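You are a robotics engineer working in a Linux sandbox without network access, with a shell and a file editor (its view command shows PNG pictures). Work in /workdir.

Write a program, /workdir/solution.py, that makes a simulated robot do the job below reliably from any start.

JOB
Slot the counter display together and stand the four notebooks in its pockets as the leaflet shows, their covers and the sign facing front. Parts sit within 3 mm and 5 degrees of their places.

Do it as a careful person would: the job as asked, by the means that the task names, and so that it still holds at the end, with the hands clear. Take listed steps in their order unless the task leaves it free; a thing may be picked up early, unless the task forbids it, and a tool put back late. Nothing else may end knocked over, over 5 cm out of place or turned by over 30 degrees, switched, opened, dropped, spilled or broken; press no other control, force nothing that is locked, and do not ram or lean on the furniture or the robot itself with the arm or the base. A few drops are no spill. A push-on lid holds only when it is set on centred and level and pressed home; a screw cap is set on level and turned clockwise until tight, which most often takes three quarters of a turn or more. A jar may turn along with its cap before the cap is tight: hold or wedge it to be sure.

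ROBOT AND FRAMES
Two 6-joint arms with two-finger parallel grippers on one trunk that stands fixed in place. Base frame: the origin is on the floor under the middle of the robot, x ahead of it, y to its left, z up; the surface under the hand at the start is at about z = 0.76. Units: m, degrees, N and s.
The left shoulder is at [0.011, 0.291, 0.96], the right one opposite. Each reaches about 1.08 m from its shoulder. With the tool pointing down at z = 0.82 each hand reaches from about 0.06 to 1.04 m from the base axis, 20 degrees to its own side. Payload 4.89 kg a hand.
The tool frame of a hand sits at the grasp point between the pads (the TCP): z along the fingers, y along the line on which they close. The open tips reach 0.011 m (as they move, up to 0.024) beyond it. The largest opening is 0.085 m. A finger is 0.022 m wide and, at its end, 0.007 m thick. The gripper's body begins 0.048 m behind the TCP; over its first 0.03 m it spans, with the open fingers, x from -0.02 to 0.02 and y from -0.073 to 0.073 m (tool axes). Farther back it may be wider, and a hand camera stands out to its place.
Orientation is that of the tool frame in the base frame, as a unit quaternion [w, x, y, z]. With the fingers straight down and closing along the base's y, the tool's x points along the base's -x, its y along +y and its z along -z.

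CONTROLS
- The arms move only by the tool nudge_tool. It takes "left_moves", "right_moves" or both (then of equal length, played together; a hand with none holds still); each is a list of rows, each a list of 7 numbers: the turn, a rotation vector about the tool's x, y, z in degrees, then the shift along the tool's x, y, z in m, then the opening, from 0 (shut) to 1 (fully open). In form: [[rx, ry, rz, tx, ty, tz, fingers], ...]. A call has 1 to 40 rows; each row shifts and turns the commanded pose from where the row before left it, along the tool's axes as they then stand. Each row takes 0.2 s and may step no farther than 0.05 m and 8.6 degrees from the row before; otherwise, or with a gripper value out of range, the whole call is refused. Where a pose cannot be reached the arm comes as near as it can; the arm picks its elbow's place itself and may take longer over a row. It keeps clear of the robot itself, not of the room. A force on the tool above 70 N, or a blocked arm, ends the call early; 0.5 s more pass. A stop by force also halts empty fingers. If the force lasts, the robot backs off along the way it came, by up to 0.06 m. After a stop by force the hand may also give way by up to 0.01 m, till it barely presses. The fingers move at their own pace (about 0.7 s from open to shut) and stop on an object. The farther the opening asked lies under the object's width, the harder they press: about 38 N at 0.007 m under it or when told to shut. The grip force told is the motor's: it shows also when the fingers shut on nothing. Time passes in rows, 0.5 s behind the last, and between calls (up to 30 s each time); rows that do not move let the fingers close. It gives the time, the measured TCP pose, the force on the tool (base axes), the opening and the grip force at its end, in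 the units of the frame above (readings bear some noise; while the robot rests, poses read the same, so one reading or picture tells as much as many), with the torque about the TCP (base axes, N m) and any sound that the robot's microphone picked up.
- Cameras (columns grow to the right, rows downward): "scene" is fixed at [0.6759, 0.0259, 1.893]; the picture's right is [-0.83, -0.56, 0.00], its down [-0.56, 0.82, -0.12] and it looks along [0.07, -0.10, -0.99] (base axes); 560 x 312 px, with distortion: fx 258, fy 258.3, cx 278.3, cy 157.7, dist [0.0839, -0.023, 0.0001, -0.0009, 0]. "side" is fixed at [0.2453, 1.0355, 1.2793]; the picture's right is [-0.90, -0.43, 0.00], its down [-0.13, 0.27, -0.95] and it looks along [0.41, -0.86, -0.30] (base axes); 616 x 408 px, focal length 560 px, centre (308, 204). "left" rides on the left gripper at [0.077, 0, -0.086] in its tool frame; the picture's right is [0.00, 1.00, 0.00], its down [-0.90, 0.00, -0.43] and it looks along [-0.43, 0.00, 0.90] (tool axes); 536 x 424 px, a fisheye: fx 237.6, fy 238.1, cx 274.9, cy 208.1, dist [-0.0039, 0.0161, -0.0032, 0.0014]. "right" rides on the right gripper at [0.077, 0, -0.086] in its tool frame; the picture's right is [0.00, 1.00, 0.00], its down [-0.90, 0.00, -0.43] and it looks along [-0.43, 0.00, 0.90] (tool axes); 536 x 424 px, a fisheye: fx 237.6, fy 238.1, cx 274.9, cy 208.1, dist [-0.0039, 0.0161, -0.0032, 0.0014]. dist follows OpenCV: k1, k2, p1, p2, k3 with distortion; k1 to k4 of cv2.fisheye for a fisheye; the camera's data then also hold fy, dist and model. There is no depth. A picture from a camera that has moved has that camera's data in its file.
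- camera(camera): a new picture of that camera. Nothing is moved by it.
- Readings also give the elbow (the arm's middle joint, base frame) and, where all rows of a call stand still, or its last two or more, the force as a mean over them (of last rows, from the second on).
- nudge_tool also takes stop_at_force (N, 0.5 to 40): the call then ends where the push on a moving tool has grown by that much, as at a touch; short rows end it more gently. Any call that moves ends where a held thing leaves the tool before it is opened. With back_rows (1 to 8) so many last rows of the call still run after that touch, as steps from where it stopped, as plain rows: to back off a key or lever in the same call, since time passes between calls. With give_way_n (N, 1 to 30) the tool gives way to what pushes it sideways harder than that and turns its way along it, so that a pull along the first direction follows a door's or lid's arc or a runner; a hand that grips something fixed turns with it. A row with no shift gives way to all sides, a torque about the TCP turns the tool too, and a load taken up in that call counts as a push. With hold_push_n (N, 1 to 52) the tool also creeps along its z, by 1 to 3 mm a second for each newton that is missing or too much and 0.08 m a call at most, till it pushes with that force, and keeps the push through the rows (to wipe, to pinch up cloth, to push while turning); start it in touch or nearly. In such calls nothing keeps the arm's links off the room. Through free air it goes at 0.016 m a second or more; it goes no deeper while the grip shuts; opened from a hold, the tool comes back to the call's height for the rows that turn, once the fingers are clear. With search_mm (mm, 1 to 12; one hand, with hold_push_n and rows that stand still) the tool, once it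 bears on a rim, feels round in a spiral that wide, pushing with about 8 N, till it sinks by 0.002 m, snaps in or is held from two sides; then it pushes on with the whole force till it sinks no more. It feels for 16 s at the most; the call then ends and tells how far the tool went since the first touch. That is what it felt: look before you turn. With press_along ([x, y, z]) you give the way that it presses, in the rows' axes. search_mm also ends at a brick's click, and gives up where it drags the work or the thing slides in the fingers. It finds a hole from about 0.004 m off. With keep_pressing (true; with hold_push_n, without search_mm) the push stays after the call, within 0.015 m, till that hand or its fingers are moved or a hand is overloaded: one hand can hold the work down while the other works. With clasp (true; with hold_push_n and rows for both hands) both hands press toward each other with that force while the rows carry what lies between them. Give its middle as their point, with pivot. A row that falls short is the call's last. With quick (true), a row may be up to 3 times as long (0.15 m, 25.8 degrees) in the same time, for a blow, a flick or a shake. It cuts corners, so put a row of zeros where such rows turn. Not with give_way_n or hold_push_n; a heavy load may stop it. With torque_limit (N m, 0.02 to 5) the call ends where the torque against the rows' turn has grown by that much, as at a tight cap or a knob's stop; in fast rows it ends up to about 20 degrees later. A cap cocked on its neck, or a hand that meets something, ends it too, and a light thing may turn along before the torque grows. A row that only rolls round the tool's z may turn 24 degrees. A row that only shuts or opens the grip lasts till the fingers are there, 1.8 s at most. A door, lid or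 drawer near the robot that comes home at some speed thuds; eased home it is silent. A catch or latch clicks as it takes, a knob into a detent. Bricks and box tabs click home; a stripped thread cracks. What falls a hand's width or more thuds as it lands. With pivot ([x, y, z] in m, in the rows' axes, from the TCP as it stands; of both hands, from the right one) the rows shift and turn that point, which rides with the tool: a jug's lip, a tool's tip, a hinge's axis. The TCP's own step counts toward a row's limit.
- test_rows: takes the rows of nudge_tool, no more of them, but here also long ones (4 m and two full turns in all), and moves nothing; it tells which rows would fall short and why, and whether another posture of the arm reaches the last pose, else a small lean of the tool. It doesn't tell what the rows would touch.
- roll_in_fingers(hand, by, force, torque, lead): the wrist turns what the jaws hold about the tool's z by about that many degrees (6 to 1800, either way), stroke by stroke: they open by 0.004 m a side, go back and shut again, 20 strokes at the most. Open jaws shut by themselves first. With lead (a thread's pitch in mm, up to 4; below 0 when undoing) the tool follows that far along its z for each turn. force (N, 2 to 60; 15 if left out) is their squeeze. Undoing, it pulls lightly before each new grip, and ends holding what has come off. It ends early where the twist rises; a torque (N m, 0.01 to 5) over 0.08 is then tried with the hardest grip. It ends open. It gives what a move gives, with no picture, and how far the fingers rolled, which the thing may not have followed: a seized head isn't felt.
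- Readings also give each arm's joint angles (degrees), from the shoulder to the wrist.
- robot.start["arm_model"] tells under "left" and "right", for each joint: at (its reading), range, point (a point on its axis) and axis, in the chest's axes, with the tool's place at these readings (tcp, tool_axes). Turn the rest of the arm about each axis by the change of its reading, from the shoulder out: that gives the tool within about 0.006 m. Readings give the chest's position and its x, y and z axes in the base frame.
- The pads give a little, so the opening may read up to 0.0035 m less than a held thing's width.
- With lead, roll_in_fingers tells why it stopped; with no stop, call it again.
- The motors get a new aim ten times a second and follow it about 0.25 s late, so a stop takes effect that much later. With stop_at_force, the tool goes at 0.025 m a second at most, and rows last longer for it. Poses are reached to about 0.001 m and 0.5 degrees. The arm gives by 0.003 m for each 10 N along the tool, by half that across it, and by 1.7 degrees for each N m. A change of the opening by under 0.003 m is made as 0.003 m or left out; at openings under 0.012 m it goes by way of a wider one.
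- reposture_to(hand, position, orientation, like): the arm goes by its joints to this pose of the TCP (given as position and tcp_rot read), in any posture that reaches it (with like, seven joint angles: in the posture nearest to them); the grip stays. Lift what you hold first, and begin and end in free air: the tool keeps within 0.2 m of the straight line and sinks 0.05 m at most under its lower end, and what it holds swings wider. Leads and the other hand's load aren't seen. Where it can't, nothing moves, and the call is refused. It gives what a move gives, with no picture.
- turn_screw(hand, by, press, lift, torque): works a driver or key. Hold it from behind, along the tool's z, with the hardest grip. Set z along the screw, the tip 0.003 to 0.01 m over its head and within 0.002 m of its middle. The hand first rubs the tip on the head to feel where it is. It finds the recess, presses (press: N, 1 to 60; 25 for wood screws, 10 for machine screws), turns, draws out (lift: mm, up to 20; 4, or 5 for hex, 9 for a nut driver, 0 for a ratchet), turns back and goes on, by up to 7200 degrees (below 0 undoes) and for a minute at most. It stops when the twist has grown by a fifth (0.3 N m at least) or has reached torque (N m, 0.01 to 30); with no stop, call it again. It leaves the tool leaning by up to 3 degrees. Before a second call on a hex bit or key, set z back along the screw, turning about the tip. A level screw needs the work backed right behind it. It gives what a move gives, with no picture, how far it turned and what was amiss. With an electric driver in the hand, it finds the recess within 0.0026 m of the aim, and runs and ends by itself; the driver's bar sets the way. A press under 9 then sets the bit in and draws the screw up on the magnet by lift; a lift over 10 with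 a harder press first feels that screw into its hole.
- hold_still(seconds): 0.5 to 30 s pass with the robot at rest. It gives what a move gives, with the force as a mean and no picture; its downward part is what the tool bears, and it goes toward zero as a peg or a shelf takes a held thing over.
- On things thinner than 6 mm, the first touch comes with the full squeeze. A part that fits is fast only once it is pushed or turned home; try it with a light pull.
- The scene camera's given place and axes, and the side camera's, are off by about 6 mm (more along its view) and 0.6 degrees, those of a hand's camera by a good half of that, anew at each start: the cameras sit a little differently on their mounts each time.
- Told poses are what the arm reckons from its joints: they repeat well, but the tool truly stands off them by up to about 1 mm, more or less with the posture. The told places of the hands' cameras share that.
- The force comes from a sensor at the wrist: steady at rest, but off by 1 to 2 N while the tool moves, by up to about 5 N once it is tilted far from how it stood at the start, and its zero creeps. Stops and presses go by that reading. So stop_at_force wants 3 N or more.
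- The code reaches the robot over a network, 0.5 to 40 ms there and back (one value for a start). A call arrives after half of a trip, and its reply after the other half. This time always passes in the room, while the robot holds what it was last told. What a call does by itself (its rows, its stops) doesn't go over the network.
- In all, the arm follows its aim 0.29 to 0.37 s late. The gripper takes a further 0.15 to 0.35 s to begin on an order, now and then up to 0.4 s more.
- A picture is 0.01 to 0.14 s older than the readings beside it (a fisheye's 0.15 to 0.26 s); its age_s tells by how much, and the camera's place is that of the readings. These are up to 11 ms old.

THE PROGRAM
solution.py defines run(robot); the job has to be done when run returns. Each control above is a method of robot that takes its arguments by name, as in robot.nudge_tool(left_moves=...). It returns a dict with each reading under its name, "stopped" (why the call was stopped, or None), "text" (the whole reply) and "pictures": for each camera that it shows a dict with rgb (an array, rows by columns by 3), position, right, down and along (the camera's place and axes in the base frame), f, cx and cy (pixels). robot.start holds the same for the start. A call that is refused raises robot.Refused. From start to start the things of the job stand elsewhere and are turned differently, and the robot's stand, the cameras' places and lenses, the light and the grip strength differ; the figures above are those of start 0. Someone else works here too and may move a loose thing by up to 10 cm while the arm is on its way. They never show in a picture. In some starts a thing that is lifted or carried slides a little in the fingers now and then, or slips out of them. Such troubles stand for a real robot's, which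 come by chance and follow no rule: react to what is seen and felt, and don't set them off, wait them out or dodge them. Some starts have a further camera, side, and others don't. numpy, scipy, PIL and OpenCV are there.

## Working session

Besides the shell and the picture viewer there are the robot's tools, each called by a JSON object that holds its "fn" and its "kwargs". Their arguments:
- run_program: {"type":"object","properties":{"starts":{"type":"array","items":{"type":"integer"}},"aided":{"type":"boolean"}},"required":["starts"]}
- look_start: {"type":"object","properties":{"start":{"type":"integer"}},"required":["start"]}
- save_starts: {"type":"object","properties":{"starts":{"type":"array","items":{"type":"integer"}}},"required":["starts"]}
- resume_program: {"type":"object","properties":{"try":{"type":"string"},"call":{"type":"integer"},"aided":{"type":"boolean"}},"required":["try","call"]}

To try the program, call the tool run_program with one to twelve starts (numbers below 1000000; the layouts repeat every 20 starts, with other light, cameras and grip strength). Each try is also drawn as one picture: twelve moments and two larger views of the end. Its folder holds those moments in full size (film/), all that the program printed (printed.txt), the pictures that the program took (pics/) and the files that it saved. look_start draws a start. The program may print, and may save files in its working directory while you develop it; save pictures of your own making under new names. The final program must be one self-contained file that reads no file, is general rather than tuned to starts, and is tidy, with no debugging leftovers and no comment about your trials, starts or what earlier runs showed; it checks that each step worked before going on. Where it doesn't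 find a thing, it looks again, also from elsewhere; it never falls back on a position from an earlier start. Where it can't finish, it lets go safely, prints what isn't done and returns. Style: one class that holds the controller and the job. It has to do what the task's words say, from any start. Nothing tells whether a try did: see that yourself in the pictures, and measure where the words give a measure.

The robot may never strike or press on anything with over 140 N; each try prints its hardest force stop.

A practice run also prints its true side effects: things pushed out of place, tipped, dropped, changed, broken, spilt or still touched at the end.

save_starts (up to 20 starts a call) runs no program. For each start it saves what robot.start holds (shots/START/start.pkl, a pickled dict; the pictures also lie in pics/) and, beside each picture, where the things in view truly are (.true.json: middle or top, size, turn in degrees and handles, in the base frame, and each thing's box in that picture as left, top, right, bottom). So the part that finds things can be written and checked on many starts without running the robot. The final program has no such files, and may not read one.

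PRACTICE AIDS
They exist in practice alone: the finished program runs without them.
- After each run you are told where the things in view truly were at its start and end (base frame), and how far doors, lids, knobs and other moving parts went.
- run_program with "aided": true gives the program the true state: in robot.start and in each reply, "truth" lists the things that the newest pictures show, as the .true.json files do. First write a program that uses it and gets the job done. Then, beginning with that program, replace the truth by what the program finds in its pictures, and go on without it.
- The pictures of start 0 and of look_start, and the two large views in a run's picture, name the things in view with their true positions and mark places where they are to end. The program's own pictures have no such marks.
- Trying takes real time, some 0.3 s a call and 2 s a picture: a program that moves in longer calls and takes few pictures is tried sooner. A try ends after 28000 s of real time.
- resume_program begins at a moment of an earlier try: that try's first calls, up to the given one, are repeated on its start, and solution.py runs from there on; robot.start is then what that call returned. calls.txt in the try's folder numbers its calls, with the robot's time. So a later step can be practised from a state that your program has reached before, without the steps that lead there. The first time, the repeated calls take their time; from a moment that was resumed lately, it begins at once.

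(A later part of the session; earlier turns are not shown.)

```bash
cd /workdir && wc -l src/*.py && cat build.py ed.py lg.sh && cat src/e_job.py
```

```text
   291 src/a_geo.py
   253 src/b_robot.py
   380 src/c_vis.py
   580 src/d_ctl.py
   737 src/e_job.py
   294 src/z_dbg.py
  2535 total
import sys,glob,pickle,os
core=''.join(open(f).read() for f in sorted(glob.glob('/workdir/src/[a-y]_*.py')))
if len(sys.argv)>1 and sys.argv[1]=='final': out=core
else:
    out=core+open('/workdir/src/z_dbg.py').read()
    if len(sys.argv)>1 and sys.argv[1]=='resume':
        run=os.path.basename(sorted(glob.glob('/workdir/runs/%s*'%sys.argv[2]))[-1])
        out+='\n\ndef run(robot):\n    J = resumed(robot, %r, %r)\n    J.prepare = lambda: None\n    guarded(J)\n'%(run,'state_%03d.pkl'%int(sys.argv[3]))
        print(run)
    elif len(sys.argv)>1: out+='\n\n'+open(sys.argv[1]).read()
compile(out,'solution.py','exec'); open('/workdir/solution.py','w').write(out); print(len(out.splitlines()),'lines')
def sub(f,*pairs):
    s=open(f).read()
    for a,b in pairs:
        assert s.count(a)==1,(s.count(a),a)
        s=s.replace(a,b)
    open(f,'w').write(s)
def cut(f,start,end,new):
    s=open(f).read(); i=s.index(start); j=s.index(end,i) if end else len(s)
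    open(f,'w').write(s[:i]+new+s[j:])
A,B,C,D,E,Z=['/workdir/src/'+n for n in ('a_geo.py','b_robot.py','c_vis.py','d_ctl.py','e_job.py','z_dbg.py')]
#!/bin/bash
# lg.sh RUN FROM TO [pattern]: log lines between two calls
awk -v a=$2 -v b=$3 '{n=substr($0,2,4)+0} n>=a && n<=b' /workdir/runs/$1/log.txt | grep -E "${4:-.}" | sed -E 's/ +/ /g; s/\[ /[/g; s/ \]/]/g' | cut -c1-${W:-230}

    def plan_detour(self, part):
        """A move within the part's rack that makes the part easier to take, if one is worth it."""
        best = Record(cost=self.plan_grasp(part, part.home).cost - DETOUR_COST, mover=None)
        if best.cost < 0 or part.on is self.base:
            return best
        neighbours = family(part.on, self.bodies)[1:]
        free = [seat for seat in part.on.seats if all(other.seat is not seat for other in neighbours)]
        for mover in neighbours if free else ():
            cost = self.plan_grasp(mover, free[0]).cost
            before = mover.seat, mover.pose
            mover.seat, mover.pose = free[0], part.on.pose @ free[0].pose
            cost += self.plan_grasp(part, part.home).cost
            mover.seat, mover.pose = before
            if cost < best.cost:
                best = Record(cost=cost, mover=mover, seat=free[0])
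        return best

    # ------------------------------------------------------------ taking a part

    def post_watch(self, hand, seat):
        """Bring the other hand to where it sees the held part's face as the part enters the seat.

        A tall part is watched from further off and more squarely."""
        hold, goal, watcher = self.held[hand], seat.on.pose @ seat.pose, OTHER[hand]
        tools = self.sweep(hold.part, goal, inverse(hold.pose), seat.hover)[[0, 3, 6]]
        others = np.concatenate([self.robot_balls(hand, tool) for tool in tools])
        extra = max(0.0, 1.5 * hold.part.shape.high[2] - 0.23)

        def cost(tools, outward, distances):
            return (2 * np.abs(outward[:, 2] - 0.55 + 2 * extra) + 4 * np.abs(distances - 0.23 - extra)
                    + 3 * np.maximum(0, 0.7 - np.abs(outward @ goal[:3, 1])) + 0.3 * turned(tools, DOWN))

        target = goal[:3, 3] + UP * (seat.mouth + 0.01 + extra)
        tools = list(islice(self.viewpoints(watcher, target, cost, others), 60))
        costs = [vagueness(self.imagine(watcher, tool), hold.part, self.bodies) * (1 + rank / 120)
                 for rank, tool in enumerate(tools)]
        self.go_to_first(watcher, (tools[index] for index in np.argsort(costs)))

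    def approach(self, part, seat):
        """Bring a hand before the part, following the part if it has been moved; give the plan."""
        for _ in range(5):
            plan = self.plan_grasp(part, seat)
            if not plan.hand:
                raise RuntimeError(f"no hand can take the {part.name}")
            hand, planned = plan.hand, part.pose
            tool = planned @ plan.grasp
            self.park(OTHER[hand])
            view = self.look_at(hand, tool[:3, 3] - 0.03 * UP, tool, 0.28)
            if not self.locate([view], part.on):
                self.seek(hand, part.on)
            if apart(planned, part.pose)[0] > 0.012:
                continue
            planned, above = part.pose, self.aim[hand]
            self.come_before(part, plan)
            if self.locate([self.look(hand)], part.on) and apart(planned, part.pose)[0] < 5 * MM:
                return plan
            self.travel(hand, above, stop_at_force=12)
        raise RuntimeError(f"the {part.name} is not where the hand can take it")

    def come_before(self, part, plan):
        self.set_fingers(plan.hand, plan.kind.opening)
        self.travel(plan.hand, part.pose @ self.stand_off(part, plan.grasp), stop_at_force=12)

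    def seek(self, hand, body):
        """Look for the base or a rack from higher up and from other sides."""
        for yaw, lean in ((0, 0), (-40 * SIDE[hand], -20), (30 * SIDE[hand], -30)):
            view = self.look_at(hand, body.pose[:3, 3], turn("z", yaw) @ turn("y", lean) @ DOWN, 0.34)
            if self.locate([view], body):
                return
        raise RuntimeError(f"the {body.name} is not to be found")

    def grip(self, part, plan):
        """Slide the open fingers onto the part before them and shut them."""
        hand, kind = plan.hand, plan.kind
        stand_off, tool = part.pose @ self.stand_off(part, plan.grasp), part.pose @ plan.grasp
        self.line(hand, stand_off, 0.006)
        part.on, unloaded = None, self.force(hand)
        blocked = self.line(hand, tool, 0.005, stop_at_force=6)
        if not blocked:
            if kind.sink:
                self.line(hand, tool @ shift(z=kind.sink), MM, stop_at_force=3)
            self.set_fingers(hand, 0.0)
        if blocked or not self.bears_on(hand, kind.width):
            self.set_fingers(hand, kind.opening)
            self.line(hand, stand_off, 0.01)
            raise RuntimeError(f"the fingers missed the {part.name}")
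        grasp = inverse(part.pose) @ self.tool(hand) if kind.sink else plan.grasp
        self.held[hand] = Record(part=part, grasp=grasp, pose=inverse(grasp), width=kind.width,
                                 final=plan.final, unloaded=unloaded)

    def lift(self, hand, rise, **options):
        self.line(hand, shift(z=rise) @ self.aim[hand], 0.004, **options)
        self.check_hold(hand)

    def pick(self, part, seat):
        """Take a part from its seat and lift it clear."""
        plan = self.approach(part, seat)
        self.grip(part, plan)
        self.lift(plan.hand, part.seat.hover)

    # ------------------------------------------------------------ setting a part

    def measure_hold(self, hand, seat):
        """Measure, with both cameras, how the held part stands to what it is to be set in."""
        hold, holder = self.held[hand], seat.on
        part = hold.part
        views = own, watching = self.look(hand), self.look(OTHER[hand])
        self.check_hold(hand)
        if self.match(views, family(holder, self.bodies)) < FAIR_MATCH and not self.locate(views, holder):
            self.seek(OTHER[hand], holder)
            raise RuntimeError(f"the {holder.name} is not where it was")
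        start, pivot, results = part.pose, frame(inverse(hold.pose)[:3, 3]), []
        for searches in SLIDES:
            part.pose = start
            for steps in searches:
                search(views, part, self.bodies, steps, pivot, coarse=True)
            free = self.freedoms(holder) + [(part, spread((5, 0.5, 5), (0.3, 4, 0.3)), part.pose),
                                            (watching, spread(1.5, 0.3), np.eye(4))]
            refine(views, family(holder, self.bodies) + [part], self.bodies, free, (4, 3, 2, 1.5, 1.5))
            colours, edges = agreement([watching], [part], self.bodies, STILL)[:, 0]
            if part.support > 0.52 and edges > 0.33:
                results.append((part.support + colours + edges - 0.02 * len(searches), part.pose))
            if results and searches:
                break
        if not results:
            part.pose = start
            self.poor_views.append(watching)
            raise RuntimeError(f"the {part.name} does not show in the fingers")
        part.pose = max(results, key=lambda result: result[0])[1]
        hold.pose = inverse(self.tool(hand)) @ part.pose

    def check_grasp(self, hand, seat):
        """A part that has turned in the fingers may have to be taken anew."""
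        hold = self.held[hand]
        if apart(hold.grasp, inverse(hold.pose))[1] > 6:
            way = self.sweep(hold.part, seat.on.pose @ seat.pose, inverse(hold.pose), seat.hover)
            if self.strain(hand, way, hold.part, round(hold.width + LEAST_ROOM, 3)) == np.inf:
                hold.final = False
                raise RuntimeError(f"the {hold.part.name} has turned in the fingers")

    def offset(self, part, seat, height=0.0):
        """How far the ends of the part's foot are from their places: along, across and in height."""
        foot = np.outer((-1, 1), (part.shape.high[0], 0, 0))
        goal = seat.on.pose @ seat.pose @ shift(z=height)
        return np.abs(carry(inverse(goal) @ part.pose, foot) - foot).max(0)

    def height(self, part, seat):
        return (inverse(seat.on.pose @ seat.pose) @ part.pose)[2, 3]

    def over(self, hand, seat, height, aside=(0, 0)):
        """The tool pose that has the held part at a height over its seat."""
        return seat.on.pose @ seat.pose @ shift(*aside, height) @ inverse(self.held[hand].pose)

    def align(self, hand, seat):
        """Bring the held part just over the mouth of its seat."""
        part, height = self.held[hand].part, seat.mouth + 3 * MM
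        for _ in range(6):
            self.measure_hold(hand, seat)
            self.check_grasp(hand, seat)
            off = self.offset(part, seat, height)
            if np.all(off < (1.5 * MM, 1.0 * MM, 2.5 * MM)):
                return
            if np.hypot(*off[:2]) > 8 * MM:
                self.travel(hand, self.over(hand, seat, seat.hover))
            else:
                self.line(hand, self.over(hand, seat, height), 0.005, stop_at_force=6)
        if np.any(off > 3 * MM):
            raise RuntimeError(f"the {part.name} does not come over its place")

    def lower(self, hand, seat, level, force):
        """Let the held part down to a level in its seat, or till it bears that force."""
        part, start = self.held[hand].part, self.aim[hand]
        height = self.height(part, seat)
        levels = [height]
        while levels[-1] > level or len(levels) < 2:
            careful = levels[-1] > seat.mouth - 4 * MM or levels[-1] < 3 * MM
            levels.append(levels[-1] - (1 if careful else 2.5) * MM)
        self.send({hand: [shift(z=step - height) @ start for step in levels[1:]]}, stop_at_force=force)
        self.check_hold(hand)

    def enter(self, hand, seat):
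        """Bring the held part's foot into the mouth of its seat, feeling for it if need be."""
        part = self.held[hand].part
        self.lower(hand, seat, seat.mouth - 8 * MM, 4)
        if seat.narrow and self.height(part, seat) > seat.mouth - 2.5 * MM:
            down = [float(value) for value in -self.aim[hand][2, :3]]
            self.send({hand: [self.aim[hand]] * 2}, hold_push_n=10, search_mm=2.5, press_along=down)
            self.check_hold(hand)
        return self.height(part, seat) < seat.mouth - 2.5 * MM

    def push_in(self, hand, seat):
        """Push the held part into a snug seat; tell whether it would stand there by itself."""
        self.lower(hand, seat, -2 * MM, 13)
        return self.height(self.held[hand].part, seat) < seat.mouth - 8 * MM

    def get_past(self, hand, seat):
        """Step round the top of a wall that the held part has landed on, and back to the middle."""
        part = self.held[hand].part
        landed = self.height(part, seat)
        for aside in np.array([(2.5, 0), (-2.5, 0), (0, 1.5), (0, -1.5)]) * MM:
            self.line(hand, self.over(hand, seat, landed + 7 * MM, aside), 0.003, stop_at_force=6)
            self.lower(hand, seat, landed - 11 * MM, 4)
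            if self.height(part, seat) < landed - 8 * MM:
                self.line(hand, self.over(hand, seat, self.height(part, seat)), stop_at_force=4)
                return True
        return False

    def let_down(self, hand, seat):
        """Let the held part down onto the floor of a loose seat."""
        part = self.held[hand].part
        for _ in range(3):
            self.lower(hand, seat, -8 * MM, 4)
            if self.height(part, seat) < 2.5 * MM:
                return True
            if seat.narrow or not self.get_past(hand, seat):
                break
        return False

    def insert(self, hand, seat):
        part = self.held[hand].part
        self.travel(hand, self.over(hand, seat, seat.hover))
        self.post_watch(hand, seat)
        sink = self.push_in if seat.corners else self.let_down
        for _ in range(3):
            self.align(hand, seat)
            if self.enter(hand, seat) and sink(hand, seat):
                return
            rise = seat.mouth + 6 * MM - self.height(part, seat)
            if self.line(hand, shift(z=rise) @ self.aim[hand], 0.003, stop_at_force=4) and seat.corners:
                return
        raise RuntimeError(f"the {part.name} does not go into the {seat.on.name}")

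    def let_go(self, hand):
        hold = self.held[hand]
        self.held[hand] = None
        self.set_fingers(hand, min(FULL_GAP, hold.width + LEAST_ROOM))
        away = self.aim[hand] @ inverse(hold.grasp) @ self.stand_off(hold.part, hold.grasp)
        if all(self.line(hand, away @ shift(z=-0.01), 0.005, 3, stop_at_force=force) for force in (4, 4, 8)):
            raise RuntimeError(f"the fingers do not come off the {hold.part.name}")

    def release(self, hand, seat):
        part = self.held[hand].part
        part.on, part.seat = seat.on, seat
        self.let_go(hand)

    def pressing_way(self, hand, part, corner, rise):
        """Free tool poses that bring the shut finger tips before, over and onto a part's corner.

        The hand leans only in the part's plane, so that it does not push the part over;
        an upright hand bears on the top edge beside the corner."""
        place = part.seat.on.pose @ part.seat.pose @ corner.place
        upright = frame(axes=inverse(part.seat.pose)[:3, :3])
        options = lattice((0, 12, 20, 28, 34, 40), (0, -3, -5), around(90, 30))
        tools = np.array([place @ shift(y=across * MM) @ turn("y", lean * corner.outward)
                          @ shift(x=(0.04 * lean if lean else -20) * corner.outward * MM) @ upright
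                          @ turn("z", -yaw * SIDE[hand]) @ DOWN @ shift(z=-finger_tip(0))
                          for lean, across, yaw in options])
        ways = np.array([shift(z=rise) @ tools @ shift(z=-0.03), shift(z=rise) @ tools, tools])
< truncated lines 292-479 >
...ool, stop_at_force=12)
        if self.line(hand, shift(z=7 * MM) @ tool, 0.004, 0, stop_at_force=4):
            raise RuntimeError(f"the {hand} hand touches something too early")
        touched = self.line(hand, shift(z=-5 * MM) @ tool, MM, stop_at_force=3)
        self.line(hand, shift(z=clear) @ self.aim[hand] if touched else tool)

    def tip_up(self, part, plan):
        """Raise a lying part onto an edge with both hands, and grip it with the one that stopped it."""
        hand, pusher, along = plan.hand, OTHER[plan.hand], plan.tipping.hinge[:3, 0]
        self.park(pusher)
        self.touch_down(hand, frame(-4 * MM * along) @ plan.stop[0], 0.0)
        self.touch_down(pusher, frame(4 * MM * along) @ plan.push[0], MM)
        if not self.line(pusher, frame(-0.022 * along) @ self.aim[pusher], MM, stop_at_force=4):
            raise RuntimeError(f"the fingers pass the edge of the {part.name}")
        slid, set_off = (frame((self.tool(one) - way[0])[:3, 3])
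                         for one, way in ((pusher, plan.push), (hand, plan.stop)))
        depth, rest, outward = 6 * MM, self.force(pusher), plan.tipping.path[:, :3, 0]
        for last in range(0, len(outward), 4):
            steps = np.clip(np.arange(last - 3, last + 3), 0, last)
            paths = {pusher: [frame(-depth * outward[step]) @ slid @ plan.push[step] for step in steps],
                     hand: list(set_off @ plan.stop[steps])}
            stopped = self.send(paths, stop_at_force=20)
            push = (self.force(pusher) - rest) @ outward[last]
            if stopped or push < 2.5:
                raise RuntimeError(f"the {part.name} does not swing up")
            self.aim.update({one: path[-1] for one, path in paths.items()})
            depth += (10 - push) * 0.5 * MM
        part.pose, part.play = shift(*slid[:2, 3]) @ plan.tipping.pose, FREE_PLAY
        self.line(hand, frame(0.015 * (UP - along)) @ self.aim[hand], 0.005)
        self.take(part, plan.grip)
        self.line(pusher, shift(z=0.03) @ self.aim[pusher], 0.005)
        self.park(pusher)

    def escapes(self, part):
        """Straight moves over the table that give a part more room, the best first."""
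        balls, moves = placed(part.pose, plate_balls(part.shape, 0)), []
        for heading in np.arange(0, 360, 7.5) * DEG:
            steps = np.outer(np.arange(0, 0.36, 0.01), (np.cos(heading), np.sin(heading), 0))
            moved = balls + np.insert(steps, 3, 0, 1)[:, None]
            room = np.min([body_clearance(moved, body, 0.14) for body in self.besides(part)]
                          + [self.table_room(moved[..., :3]) + 0.08], 0)
            free = np.cumprod(room > min(room[0], 4 * MM) - 1.5 * MM)
            merits = np.where(free, room - room[0] - 0.05 * np.linalg.norm(steps, axis=1), 0)
            moves.append((merits.max(), steps[merits.argmax()]))
        return [step for merit, step in sorted(moves, key=lambda move: -move[0]) if merit > 5 * MM]

    def finger_spots(self, part, heading):
        """Where finger tips can move a part along: on its highest spots, pressing, or behind its rim.

        Gives the spot, how far to press there, and a cost."""
        skin, centre = carry(part.pose, part.shape.skin[:, 0]), (part.pose @ part.middle)[:3, 3]
        top = skin[skin[:, 2] > skin[:, 2].max() - 1.5 * MM]
        for aside in lattice(around(0.03, 0.03), around(0.03, 0.03), [0]):
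            spot = top[np.linalg.norm(top - centre - aside, axis=1).argmin()]
            yield spot, 4 * MM, 8 * np.linalg.norm(spot - centre)
        normals = part.shape.skin[:, 1] @ part.pose[:3, :3].T
        behind = (skin + 0.018 * unit(normals * (1, 1, 0)) - 8 * MM * UP)[normals @ heading < -0.75]
        behind[:, 2] = np.maximum(behind[:, 2], self.table)
        behind = behind[body_clearance(np.insert(behind + 4 * MM * UP, 3, 0.013, 1)[:, None], part) > 0]
        for spot in behind[::1 + len(behind) // 12]:
            yield spot, -MM, 0.5 + 15 * abs((spot - centre) @ np.cross(UP, heading))

    def plan_slide(self, part):
        """A hand and its way that slide a part to where it has more room; or None."""
        tools = [turn("y", -lean) @ turn("x", tilt) @ turn("z", yaw) @ DOWN @ shift(z=-finger_tip(0))
                 for lean, tilt, yaw in lattice((0, 15, 30), (0, -20, 20), around(90, 45))]
        tools = [shift(z=-carry(tool, TIP_CORNERS)[:, 2].min()) @ tool for tool in tools]
        for step in self.escapes(part):
            best = Record(cost=np.inf)
            for spot, press, cost in self.finger_spots(part, unit(step)):
                line = np.linspace(spot, spot + step, 8)
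                tips = np.insert(line + 9 * MM * UP, 3, 9 * MM, 1)
                if min(body_clearance(tips, body) for body in self.besides(part)) < 4 * MM:
                    continue
                for tool, hand in product(tools, HANDS):
                    total = cost + np.arccos(-tool[2, 2])
                    if total < best.cost:
                        total += self.strain(hand, np.array([frame(point) @ tool for point in line]), part)
                    if total < best.cost:
                        best = Record(cost=total, hand=hand, start=frame(spot) @ tool, step=step, press=press)
            if best.cost < np.inf:
                return best
        return None

    def slide(self, part, plan):
        hand, shares = plan.hand, np.clip(np.linspace(-0.1, 1.1, 36), 0, 1)
        self.park(OTHER[hand])
        self.touch_down(hand, plan.start, 0.0)
        way = [frame(share * plan.step - plan.press * UP) @ self.aim[hand] for share in shares]
        self.send({hand: way}, stop_at_force=25 if plan.press > 0 else 6)
        self.line(hand, shift(z=0.04) @ self.aim[hand], 0.01)
        part.pose = frame(plan.step / 2) @ part.pose

    def rests_in(self, part, seat):
        """Whether a part is in its place in a seat or, in a snug one, only needs pressing home."""
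        limits = (4 * MM, 4 * MM, seat.mouth - 8 * MM) if seat.corners else (2.5 * MM, 3 * MM, 3 * MM)
        return np.all(self.offset(part, seat) < limits) and apart(seat.on.pose @ seat.pose, part.pose)[1] < 4

    def draw_out(self, hand, seat):
        """Lift a part that was taken up; one that brings more than its weight along is fast in the seat."""
        start = self.aim[hand]
        self.lift(hand, 0.02, stop_at_force=8)
        if (self.held[hand].unloaded - self.force(hand))[2] < HEAVIEST_PART:
            self.lift(hand, LIFT - 0.02, stop_at_force=8)
        else:
            self.line(hand, start, 0.002, stop_at_force=8)
            self.release(hand, seat)

    def retrieve(self, part, seat):
        """Find a stray part and take it up, unless it rests in the seat or where it came from."""
        for _ in range(3):
            self.trace(part)
            for place in (seat, part.seat):
                if self.rests_in(part, place):
                    part.on, part.seat = place.on, place
                    return
            plan = self.plan_grasp(part, seat)
            if not plan.hand:
                plan = self.choose_grasp(part, part.edges, [(part.pose, LIFT)])
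            if plan.hand:
                self.park(OTHER[plan.hand])
                self.take(part, plan)
            elif plan := self.plan_tipping(part, seat):
                self.tip_up(part, plan)
            elif plan := self.plan_slide(part):
                self.slide(part, plan)
                continue
            else:
                break
            return self.draw_out(plan.hand, seat)
        raise NoWay(f"the {part.name} cannot be taken up")

    def meeting(self, part, hold, giver, grasp):
        """A pose of a held part in free air at which the other hand reaches a grasp; or None."""
        taker, angles = OTHER[giver], lattice(around(150, 30), around(90, 22.5), around(90, 22.5))
        tools = to_pose(np.c_[0 * angles, Rotation.from_euler("ZYX", angles, degrees=True).as_rotvec()]) @ DOWN
        poses = tools @ inverse(grasp)
        poses[:, :3, 3] += carry(self.base.pose, (-0.2, 0, 0.24)) - (poses @ part.middle)[:, :3, 3]
        costs = 0
        for hand, held in ((giver, inverse(hold.pose)), (taker, grasp)):
            joints, ease = solve_joints(self.arms[hand], poses @ held)
            costs = costs + np.where(ease > 20, np.maximum(0, 45 - ease) / 25 + 0.03 * joints[:, 5] ** 2, np.inf)
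            costs += (poses @ held)[:, 2, 2] + np.maximum(0, SIDE[hand] * (poses @ held)[:, 1, 2])
        for index in np.argsort(costs)[:min(12, np.isfinite(costs).sum())]:
            giving, taking = (self.sweep(part, poses[index], held, 0)[[0, 2, 3]]
                              for held in (inverse(hold.pose), grasp))
            ways = {giver: giving[[0, 0, 0, 1, 2]], taker: taking[[2, 1, 0, 0, 0]]}
            gaps = {giver: round(min(FULL_GAP, hold.width + LEAST_ROOM), 3), taker: part.faces.opening}
            if self.arms_apart(ways, gaps, part) > 4 * MM:
                return poses[index]
        return None

    def plan_hand_over(self, giver, seat):
        """A grasp for the other hand that serves in the seat; else one that leaves the part's top free."""
        hold, place = self.held[giver], seat.on.pose @ seat.pose
        part = hold.part
        beside = placed(inverse(hold.pose), gripper_balls(round(min(FULL_GAP, hold.width + LEAST_ROOM), 3)))

        def fits(_, grasp):
            return self.meeting(part, hold, giver, grasp) is not None

        for final, pose in ((True, place), (False, shift(-0.2, 0, 0.35) @ place @ turn("y", 180))):
            plan = self.choose_grasp(part, part.faces, [(pose, seat.hover)], [OTHER[giver]], beside, fits)
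            if plan.hand:
                plan.final, plan.meeting = final, self.meeting(part, hold, giver, plan.grasp)
                return plan
        raise NoWay(f"the {part.name} cannot be passed on")

    def hand_over(self, giver, seat):
        """Pass the held part to the other hand."""
        hold, plan = self.held[giver], self.plan_hand_over(giver, seat)
        part, tool = hold.part, plan.meeting @ plan.grasp
        self.park(plan.hand)
        self.travel(giver, plan.meeting @ inverse(hold.pose))

        def cost(tools, outward, distances):
            return turned(tools, tool) + 4 * np.abs(distances - 0.25) - 3 * np.abs(outward @ part.pose[:3, 1])

        middle, part.play = (part.pose @ part.middle)[:3, 3], FREE_PLAY
        self.go_to_first(plan.hand, self.viewpoints(plan.hand, middle, cost, self.robot_balls(giver)))
        views = [self.look(plan.hand), self.look(giver)]
        if not self.sight(views, part):
            self.poor_views.append(views[0])
            raise RuntimeError(f"the {part.name} does not show in the fingers")
        hold.pose = inverse(self.tool(giver)) @ part.pose
        self.take(part, plan)
        self.let_go(giver)
        self.park(giver)

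    # ------------------------------------------------------------ the job

    def move(self, part, seat):
        """Take a part to a seat, from where the last attempt left it, and check that it stands there."""
        if not part.on and not self.holding():
            self.retrieve(part, seat)
        if part.on and part.seat is not seat:
            self.pick(part, seat)
        for _ in range(3):
            if self.holding() and not self.held[self.holding()].final:
                self.hand_over(self.holding(), seat)
        hand = self.holding() or "right"
        if self.held[hand]:
            self.insert(hand, seat)
            self.release(hand, seat)
            if not seat.corners and self.seated([self.look(hand), self.look(OTHER[hand])], part):
                return
        self.park(OTHER[hand])
        sits = self.press_home(part, hand) if seat.corners else not self.unseated(hand, [part])
        if not sits:
            part.on = None
            raise RuntimeError(f"the {part.name} does not sit right")

    def persist(self, step, *arguments):
        """Carry out a step, with further attempts if it fails."""
        self.poor_views = []
        for attempts_left in range(ATTEMPTS)[::-1]:
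            try:
                return step(*arguments)
            except self.troubles as trouble:
                if not attempts_left:
                    raise
                print(f"{trouble}; trying again")

    def prepare(self):
        """Find all things; till the leaflet is found, the room close behind the base is kept clear."""
        overviews = self.survey()
        self.leaflet.pose = self.base.pose @ shift(0.12)
        self.bodies.append(self.leaflet)
        left, right = (self.persist(self.calibrate, hand) for hand in HANDS)
        for rack in self.racks:
            self.locate(overviews, rack)
        self.find(overviews + left[1:3] + right[1:3], self.leaflet, carry(self.base.pose, (0.2, 0, 0)))
        self.locate(left + right, self.leaflet)

    def mend(self, part):
        part.on, part.done = None, False
        self.persist(self.move, part, part.home)
        part.done = True

    def settle(self):
        """Press the panels home once more, since each that goes in may lift the others, and see
        that the notebooks still stand in their pockets."""
        for panel in self.panels[::-1]:
            if not self.persist(self.press_home, panel):
                self.mend(panel)
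        for notebook in self.persist(self.unseated, "right", self.notebooks):
            self.mend(notebook)

    def build(self):
        self.prepare()
        for part in self.parts:
            if part.done:
                continue
            detour = self.plan_detour(part)
            if detour.mover:
                self.persist(self.move, detour.mover, detour.seat)
            self.persist(self.move, part, part.home)
            part.done = True
        self.settle()

    def put_down(self, hand):
        """Set the held part back where it came from, else on whatever is under it."""
        part = self.held[hand].part
        try:
            self.insert(hand, part.seat)
        except self.troubles:
            self.line(hand, shift(z=self.table - part.pose[2, 3]) @ self.aim[hand], 0.003, stop_at_force=4)
        if self.held[hand]:
            self.release(hand, part.seat)

    def withdraw(self):
        for hand in sorted(HANDS, key=lambda hand: not self.held[hand]):
            try:
                if self.held[hand]:
                    self.put_down(hand)
                self.park(hand)
            except self.troubles as trouble:
                print(trouble)

    def work(self):
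        try:
            self.build()
        except self.troubles as trouble:
            print(f"Giving up: {trouble}.")
        self.withdraw()
        undone = [part.name for part in self.parts if not part.done]
        print("Not in place: " + ", ".join(undone) if undone else "The display is complete.")


def run(robot):
    DisplayBuilder(robot).work()
```

```bash
cd /workdir && sed -n 288,482p src/e_job.py
```

```text
    def press_home(self, part, first="left"):
        """Press a part straight down, a panel at both ends at once; tell whether it stands on the base."""
        rise, before, over, tools = max(0.0, self.height(part, part.seat)) + 0.018, {}, {}, {}
        corners = dict(zip(HANDS if len(part.seat.corners) == 2 else [first], part.seat.corners))
        for hand in sorted(corners, key=lambda hand: hand != first):
            before[hand], over[hand], tools[hand] = self.pressing_way(hand, part, corners[hand], rise)
            self.set_fingers(hand, 0.0)
            self.travel(hand, before[hand])
        home = not self.lines(over, 0.005, stop_at_force=5) and self.bear_down(tools)
        self.lines(over, 0.005, 0)
        self.lines(before, 0.01)
        part.pose = part.seat.on.pose @ part.seat.pose
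        return home

    def seated(self, views, part):
        """Whether the views show the part in its seat."""
        holder = part.seat.on
        part.pose = holder.pose @ part.seat.pose
        free = [entry for entry in self.freedoms(holder) if entry[0] is not part]
        free.append((part, spread((2, 2, 1), (3, 1, 2)), part.seat.pose))
        free += [(view, spread(1.5, 0.3), np.eye(4)) for view in views[1:]]
        self.fit(views, holder, free, (4, 3, 2, 1.5))
        place = holder.pose @ part.seat.pose
        distance, angle = apart(place @ part.middle, part.pose @ part.middle)
        if part.support > 0.5 and distance < 2.8 * MM and angle < 4.5:
            return True
        part.pose = place
        return False

    def unseated(self, hand, parts):
        """Those of the parts of one holder that none of several views shows in their seats."""
        holder = parts[0].seat.on
        self.park(OTHER[hand])
        for yaw in (-35, 10, -65):
            target = np.mean([(holder.pose @ part.seat.pose @ part.middle)[:3, 3] for part in parts], 0)
            wish = turn("z", yaw * SIDE[hand]) @ turn("y", -25) @ DOWN
            view = self.look_at(hand, target + 0.02 * UP, wish, max(0.28, 1.5 * parts[0].shape.high[2]))
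            if self.locate([view], holder):
                parts = [part for part in parts if not self.seated([view], part)]
            if not parts:
                break
            self.poor_views.append(view)
        return parts

    # ------------------------------------------------------------ taking up a fallen part

    def trace(self, part):
        """Find a part that has left the fingers: first near where it was last, then further off."""
        last = np.r_[(part.pose @ part.middle)[:2, 3], self.table]
        self.bodies = self.besides(part)
        for hand in HANDS:
            if self.aim[hand][2, 3] < self.table + 0.26:
                self.line(hand, shift(z=0.08) @ self.aim[hand], 0.008, stop_at_force=8)
        for aside in ((0, 0, 0), (-0.15, 0, 0), (0.05, -0.2, 0), (0.05, 0.2, 0)):
            spot, views = last + aside, []
            for hand, yaw, lean in (("right", 0, 15), ("right", 80, -15), ("left", -80, -15), ("left", 0, -25)):
                self.park(OTHER[hand])
                wish = turn("z", yaw) @ turn("y", lean) @ DOWN
                views.append(self.look_at(hand, spot + 0.05 * UP, wish, 0.34))
            for holder in [self.base] + self.racks:
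                if np.linalg.norm(holder.pose[:3, 3] - spot) < 0.3:
                    self.locate(views, holder)
            if self.hunt(views, part, spot):
                return
        raise NoWay(f"the {part.name} is lost")

    def take(self, part, plan):
        """Grip a part that is in no seat, after a close look at it."""
        self.come_before(part, plan)
        near = [hand for hand in HANDS if apart(self.aim[hand], PARKED[hand])[0] > 0.01]
        self.sight([self.look(hand) for hand in near], part)
        self.grip(part, plan)

    def arms_apart(self, ways, gaps, part):
        """The least distance between the arms, and from each to all but the part, on their ways."""
        room, balls = np.inf, {}
        for hand, tools in ways.items():
            joints, ease = solve_joints(self.arms[hand], tools)
            if ease.min() < 12:
                return -1.0
            balls[hand] = np.concatenate([placed(tools, gripper_balls(gaps[hand])),
                                          forward(self.arms[hand], joints)[1]], 1)
            room = min([room] + [body_clearance(balls[hand], body).min() for body in self.besides(part)])
        return min([room] + [ball_clearance(left, right) / 2 for left, right in zip(*balls.values())])

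    def strain(self, hand, way, part, gap=0.0):
        """How awkward it is for a hand to go through tool poses at a part; inf if it cannot."""
        joints, ease = solve_joints(self.arms[hand], way)
        room = self.clearances(hand, joints, gap, NOWHERE, part)[:, :-2].min() if ease.min() > 15 else 0
        if room < 4 * MM:
            return np.inf
        return max(0, 35 - ease.min()) / 25 + 0.03 * np.max(joints[:, 5] ** 2) + 30 * max(0, 0.02 - room)

    def table_room(self, points):
        """How far a set of points, or each of a stack, is inside the working space round the base."""
        x, y, _ = np.moveaxis(carry(inverse(self.base.pose), points), -1, 0)
        return np.minimum(np.minimum(x + 0.42, 0.3 - x), 0.5 - np.abs(y)).min(-1)

    def tippings(self, part):
        """The ways in which a lying part is free to swing up about an edge that rests on the table.

        Each has the hinge (x across the part), the last pose, and the path of the far edge."""
        half, centre = (part.shape.high - part.shape.low) / 2, part.pose @ part.middle
        for spin in (0, 90, 180, 270):
            length, breadth = half[[0, 2]] if spin % 180 == 0 else half[[2, 0]]
            foot = centre @ turn("y", spin) @ turn("x", -90 * np.sign(centre[2, 1])) @ shift(-length, 0, -half[1])
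            ends = carry(foot, [(0, breadth, 0), (0, -breadth, 0)])
            if np.abs(ends[:, 2] - self.table).max() > 4 * MM or self.table_room(ends) < 0:
                continue
            hinge = shift(*foot[:2, 3], self.table) @ turn("z", np.arctan2(foot[1, 0], foot[0, 0]) / DEG)
            rising = np.array([hinge @ shift(part.thickness * np.sin(angle * DEG)) @ turn("y", -angle)
                               for angle in np.linspace(np.arcsin(foot[2, 0]) / DEG, TIPPED, 33)])
            poses = rising @ inverse(foot) @ part.pose
            balls = placed(poses[4::4], plate_balls(part.shape, MM))
            if min(body_clearance(balls, body).min() for body in self.besides(part)) > 0:
                yield Record(hinge=hinge, shape=part.shape, pose=poses[-1], cost=2 * abs(length - 0.07),
                             path=rising @ shift(2 * length, 0, 2 * MM))

    def plan_tipping(self, part, seat):
        """How one hand can stop an edge of a lying part while the other raises it by the opposite one."""
        plans, palm = [], gripper_balls(0.0)[gripper_balls(0.0)[:, 2] < -0.01]
        shares = np.linspace(0, 1, 33)
        for tipping in self.tippings(part):
            stops, pushes = [], []
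            for yaw, lean in lattice(around(180, 45)[1:], (12, 20)):
                stop = np.array([tipping.hinge @ tip_pose(lean * share ** 2, yaw, 1) for share in shares])
                if body_clearance(placed(stop[-1], palm), tipping) > 2 * MM:
                    stops.append((lean / 100, stop))
                push = [frame(point[:3, 3], tipping.hinge[:3, :3]) @ tip_pose(4 + lean * share, yaw, -1)
                        for point, share in zip(tipping.path, shares)]
                pushes.append((lean / 100 + 0.4 * np.sin(yaw * DEG) ** 4, np.array(push)))
            for hand in HANDS:
                stopping = [(cost + self.strain(hand, way[::16], part), way) for cost, way in stops]
                pushing = [(cost + self.strain(OTHER[hand], way[::8], part), way) for cost, way in pushes]
                plans += [Record(cost=tipping.cost + first + second, hand=hand, stop=stop, push=push, tipping=tipping)
                          for (first, stop), (second, push) in product(stopping, pushing) if first + second < np.inf]
        tried = []
        for plan in sorted(plans, key=lambda plan: plan.cost):
            hand, pusher, tipped = plan.hand, OTHER[plan.hand], plan.tipping.pose
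            if sum(plan.tipping is other.tipping and hand == other.hand for other in tried) > 1:
                continue
            if self.arms_apart({hand: plan.stop[::4], pusher: plan.push[::4]},
                               dict.fromkeys(HANDS, 0.0), part) < 5 * MM:
                continue
            tried.append(plan)

            def fits(_, grasp):
                ways = {hand: self.sweep(part, tipped, grasp, 0)[:4], pusher: plan.push[[-1] * 4]}
                return self.arms_apart(ways, {hand: part.faces.opening, pusher: 0.0}, part) > 4 * MM

            beside = placed(inverse(tipped), self.robot_balls(pusher, plan.push[-1], 0.0))
            plan.grip = self.plan_grasp(part, seat, tipped, hands=[hand], beside=beside, fits=fits)
            if plan.grip.hand:
                return plan
        return None

    def touch_down(self, hand, tool, clear):
        """Lower the shut fingers to a pose, or till they just clear the table where it is that near."""
        self.set_fingers(hand, 0.0)
        self.travel(hand, shift(z=0.025) @ tool, stop_at_force=12)
        if self.line(hand, shift(z=7 * MM) @ tool, 0.004, 0, stop_at_force=4):
            raise RuntimeError(f"the {hand} hand touches something too early")
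        touched = self.line(hand, shift(z=-5 * MM) @ tool, MM, stop_at_force=3)
        self.line(hand, shift(z=clear) @ self.aim[hand] if touched else tool)

    def tip_up(self, part, plan):
        """Raise a lying part onto an edge with both hands, and grip it with the one that stopped it."""
        hand, pusher, along = plan.hand, OTHER[plan.hand], plan.tipping.hinge[:3, 0]
        self.park(pusher)
        self.touch_down(hand, frame(-4 * MM * along) @ plan.stop[0], 0.0)
        self.touch_down(pusher, frame(4 * MM * along) @ plan.push[0], MM)
        if not self.line(pusher, frame(-0.022 * along) @ self.aim[pusher], MM, stop_at_force=4):
            raise RuntimeError(f"the fingers pass the edge of the {part.name}")
        slid, set_off = (frame((self.tool(one) - way[0])[:3, 3])
                         for one, way in ((pusher, plan.push), (hand, plan.stop)))
        depth, rest, outward = 6 * MM, self.force(pusher), plan.tipping.path[:, :3, 0]
        for last in range(0, len(outward), 4):
            steps = np.clip(np.arange(last - 3, last + 3), 0, last)
            paths = {pusher: [frame(-depth * outward[step]) @ slid @ plan.push[step] for step in steps],
                     hand: list(set_off @ plan.stop[steps])}
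            stopped = self.send(paths, stop_at_force=20)
            push = (self.force(pusher) - rest) @ outward[last]
            if stopped or push < 2.5:
                raise RuntimeError(f"the {part.name} does not swing up")
            self.aim.update({one: path[-1] for one, path in paths.items()})
            depth += (10 - push) * 0.5 * MM
        part.pose, part.play = shift(*slid[:2, 3]) @ plan.tipping.pose, FREE_PLAY
        self.line(hand, frame(0.015 * (UP - along)) @ self.aim[hand], 0.005)
        self.take(part, plan.grip)
        self.line(pusher, shift(z=0.03) @ self.aim[pusher], 0.005)
        self.park(pusher)

    def escapes(self, part):
        """Straight moves over the table that give a part more room, the best first."""
        balls, moves = placed(part.pose, plate_balls(part.shape, 0)), []
```

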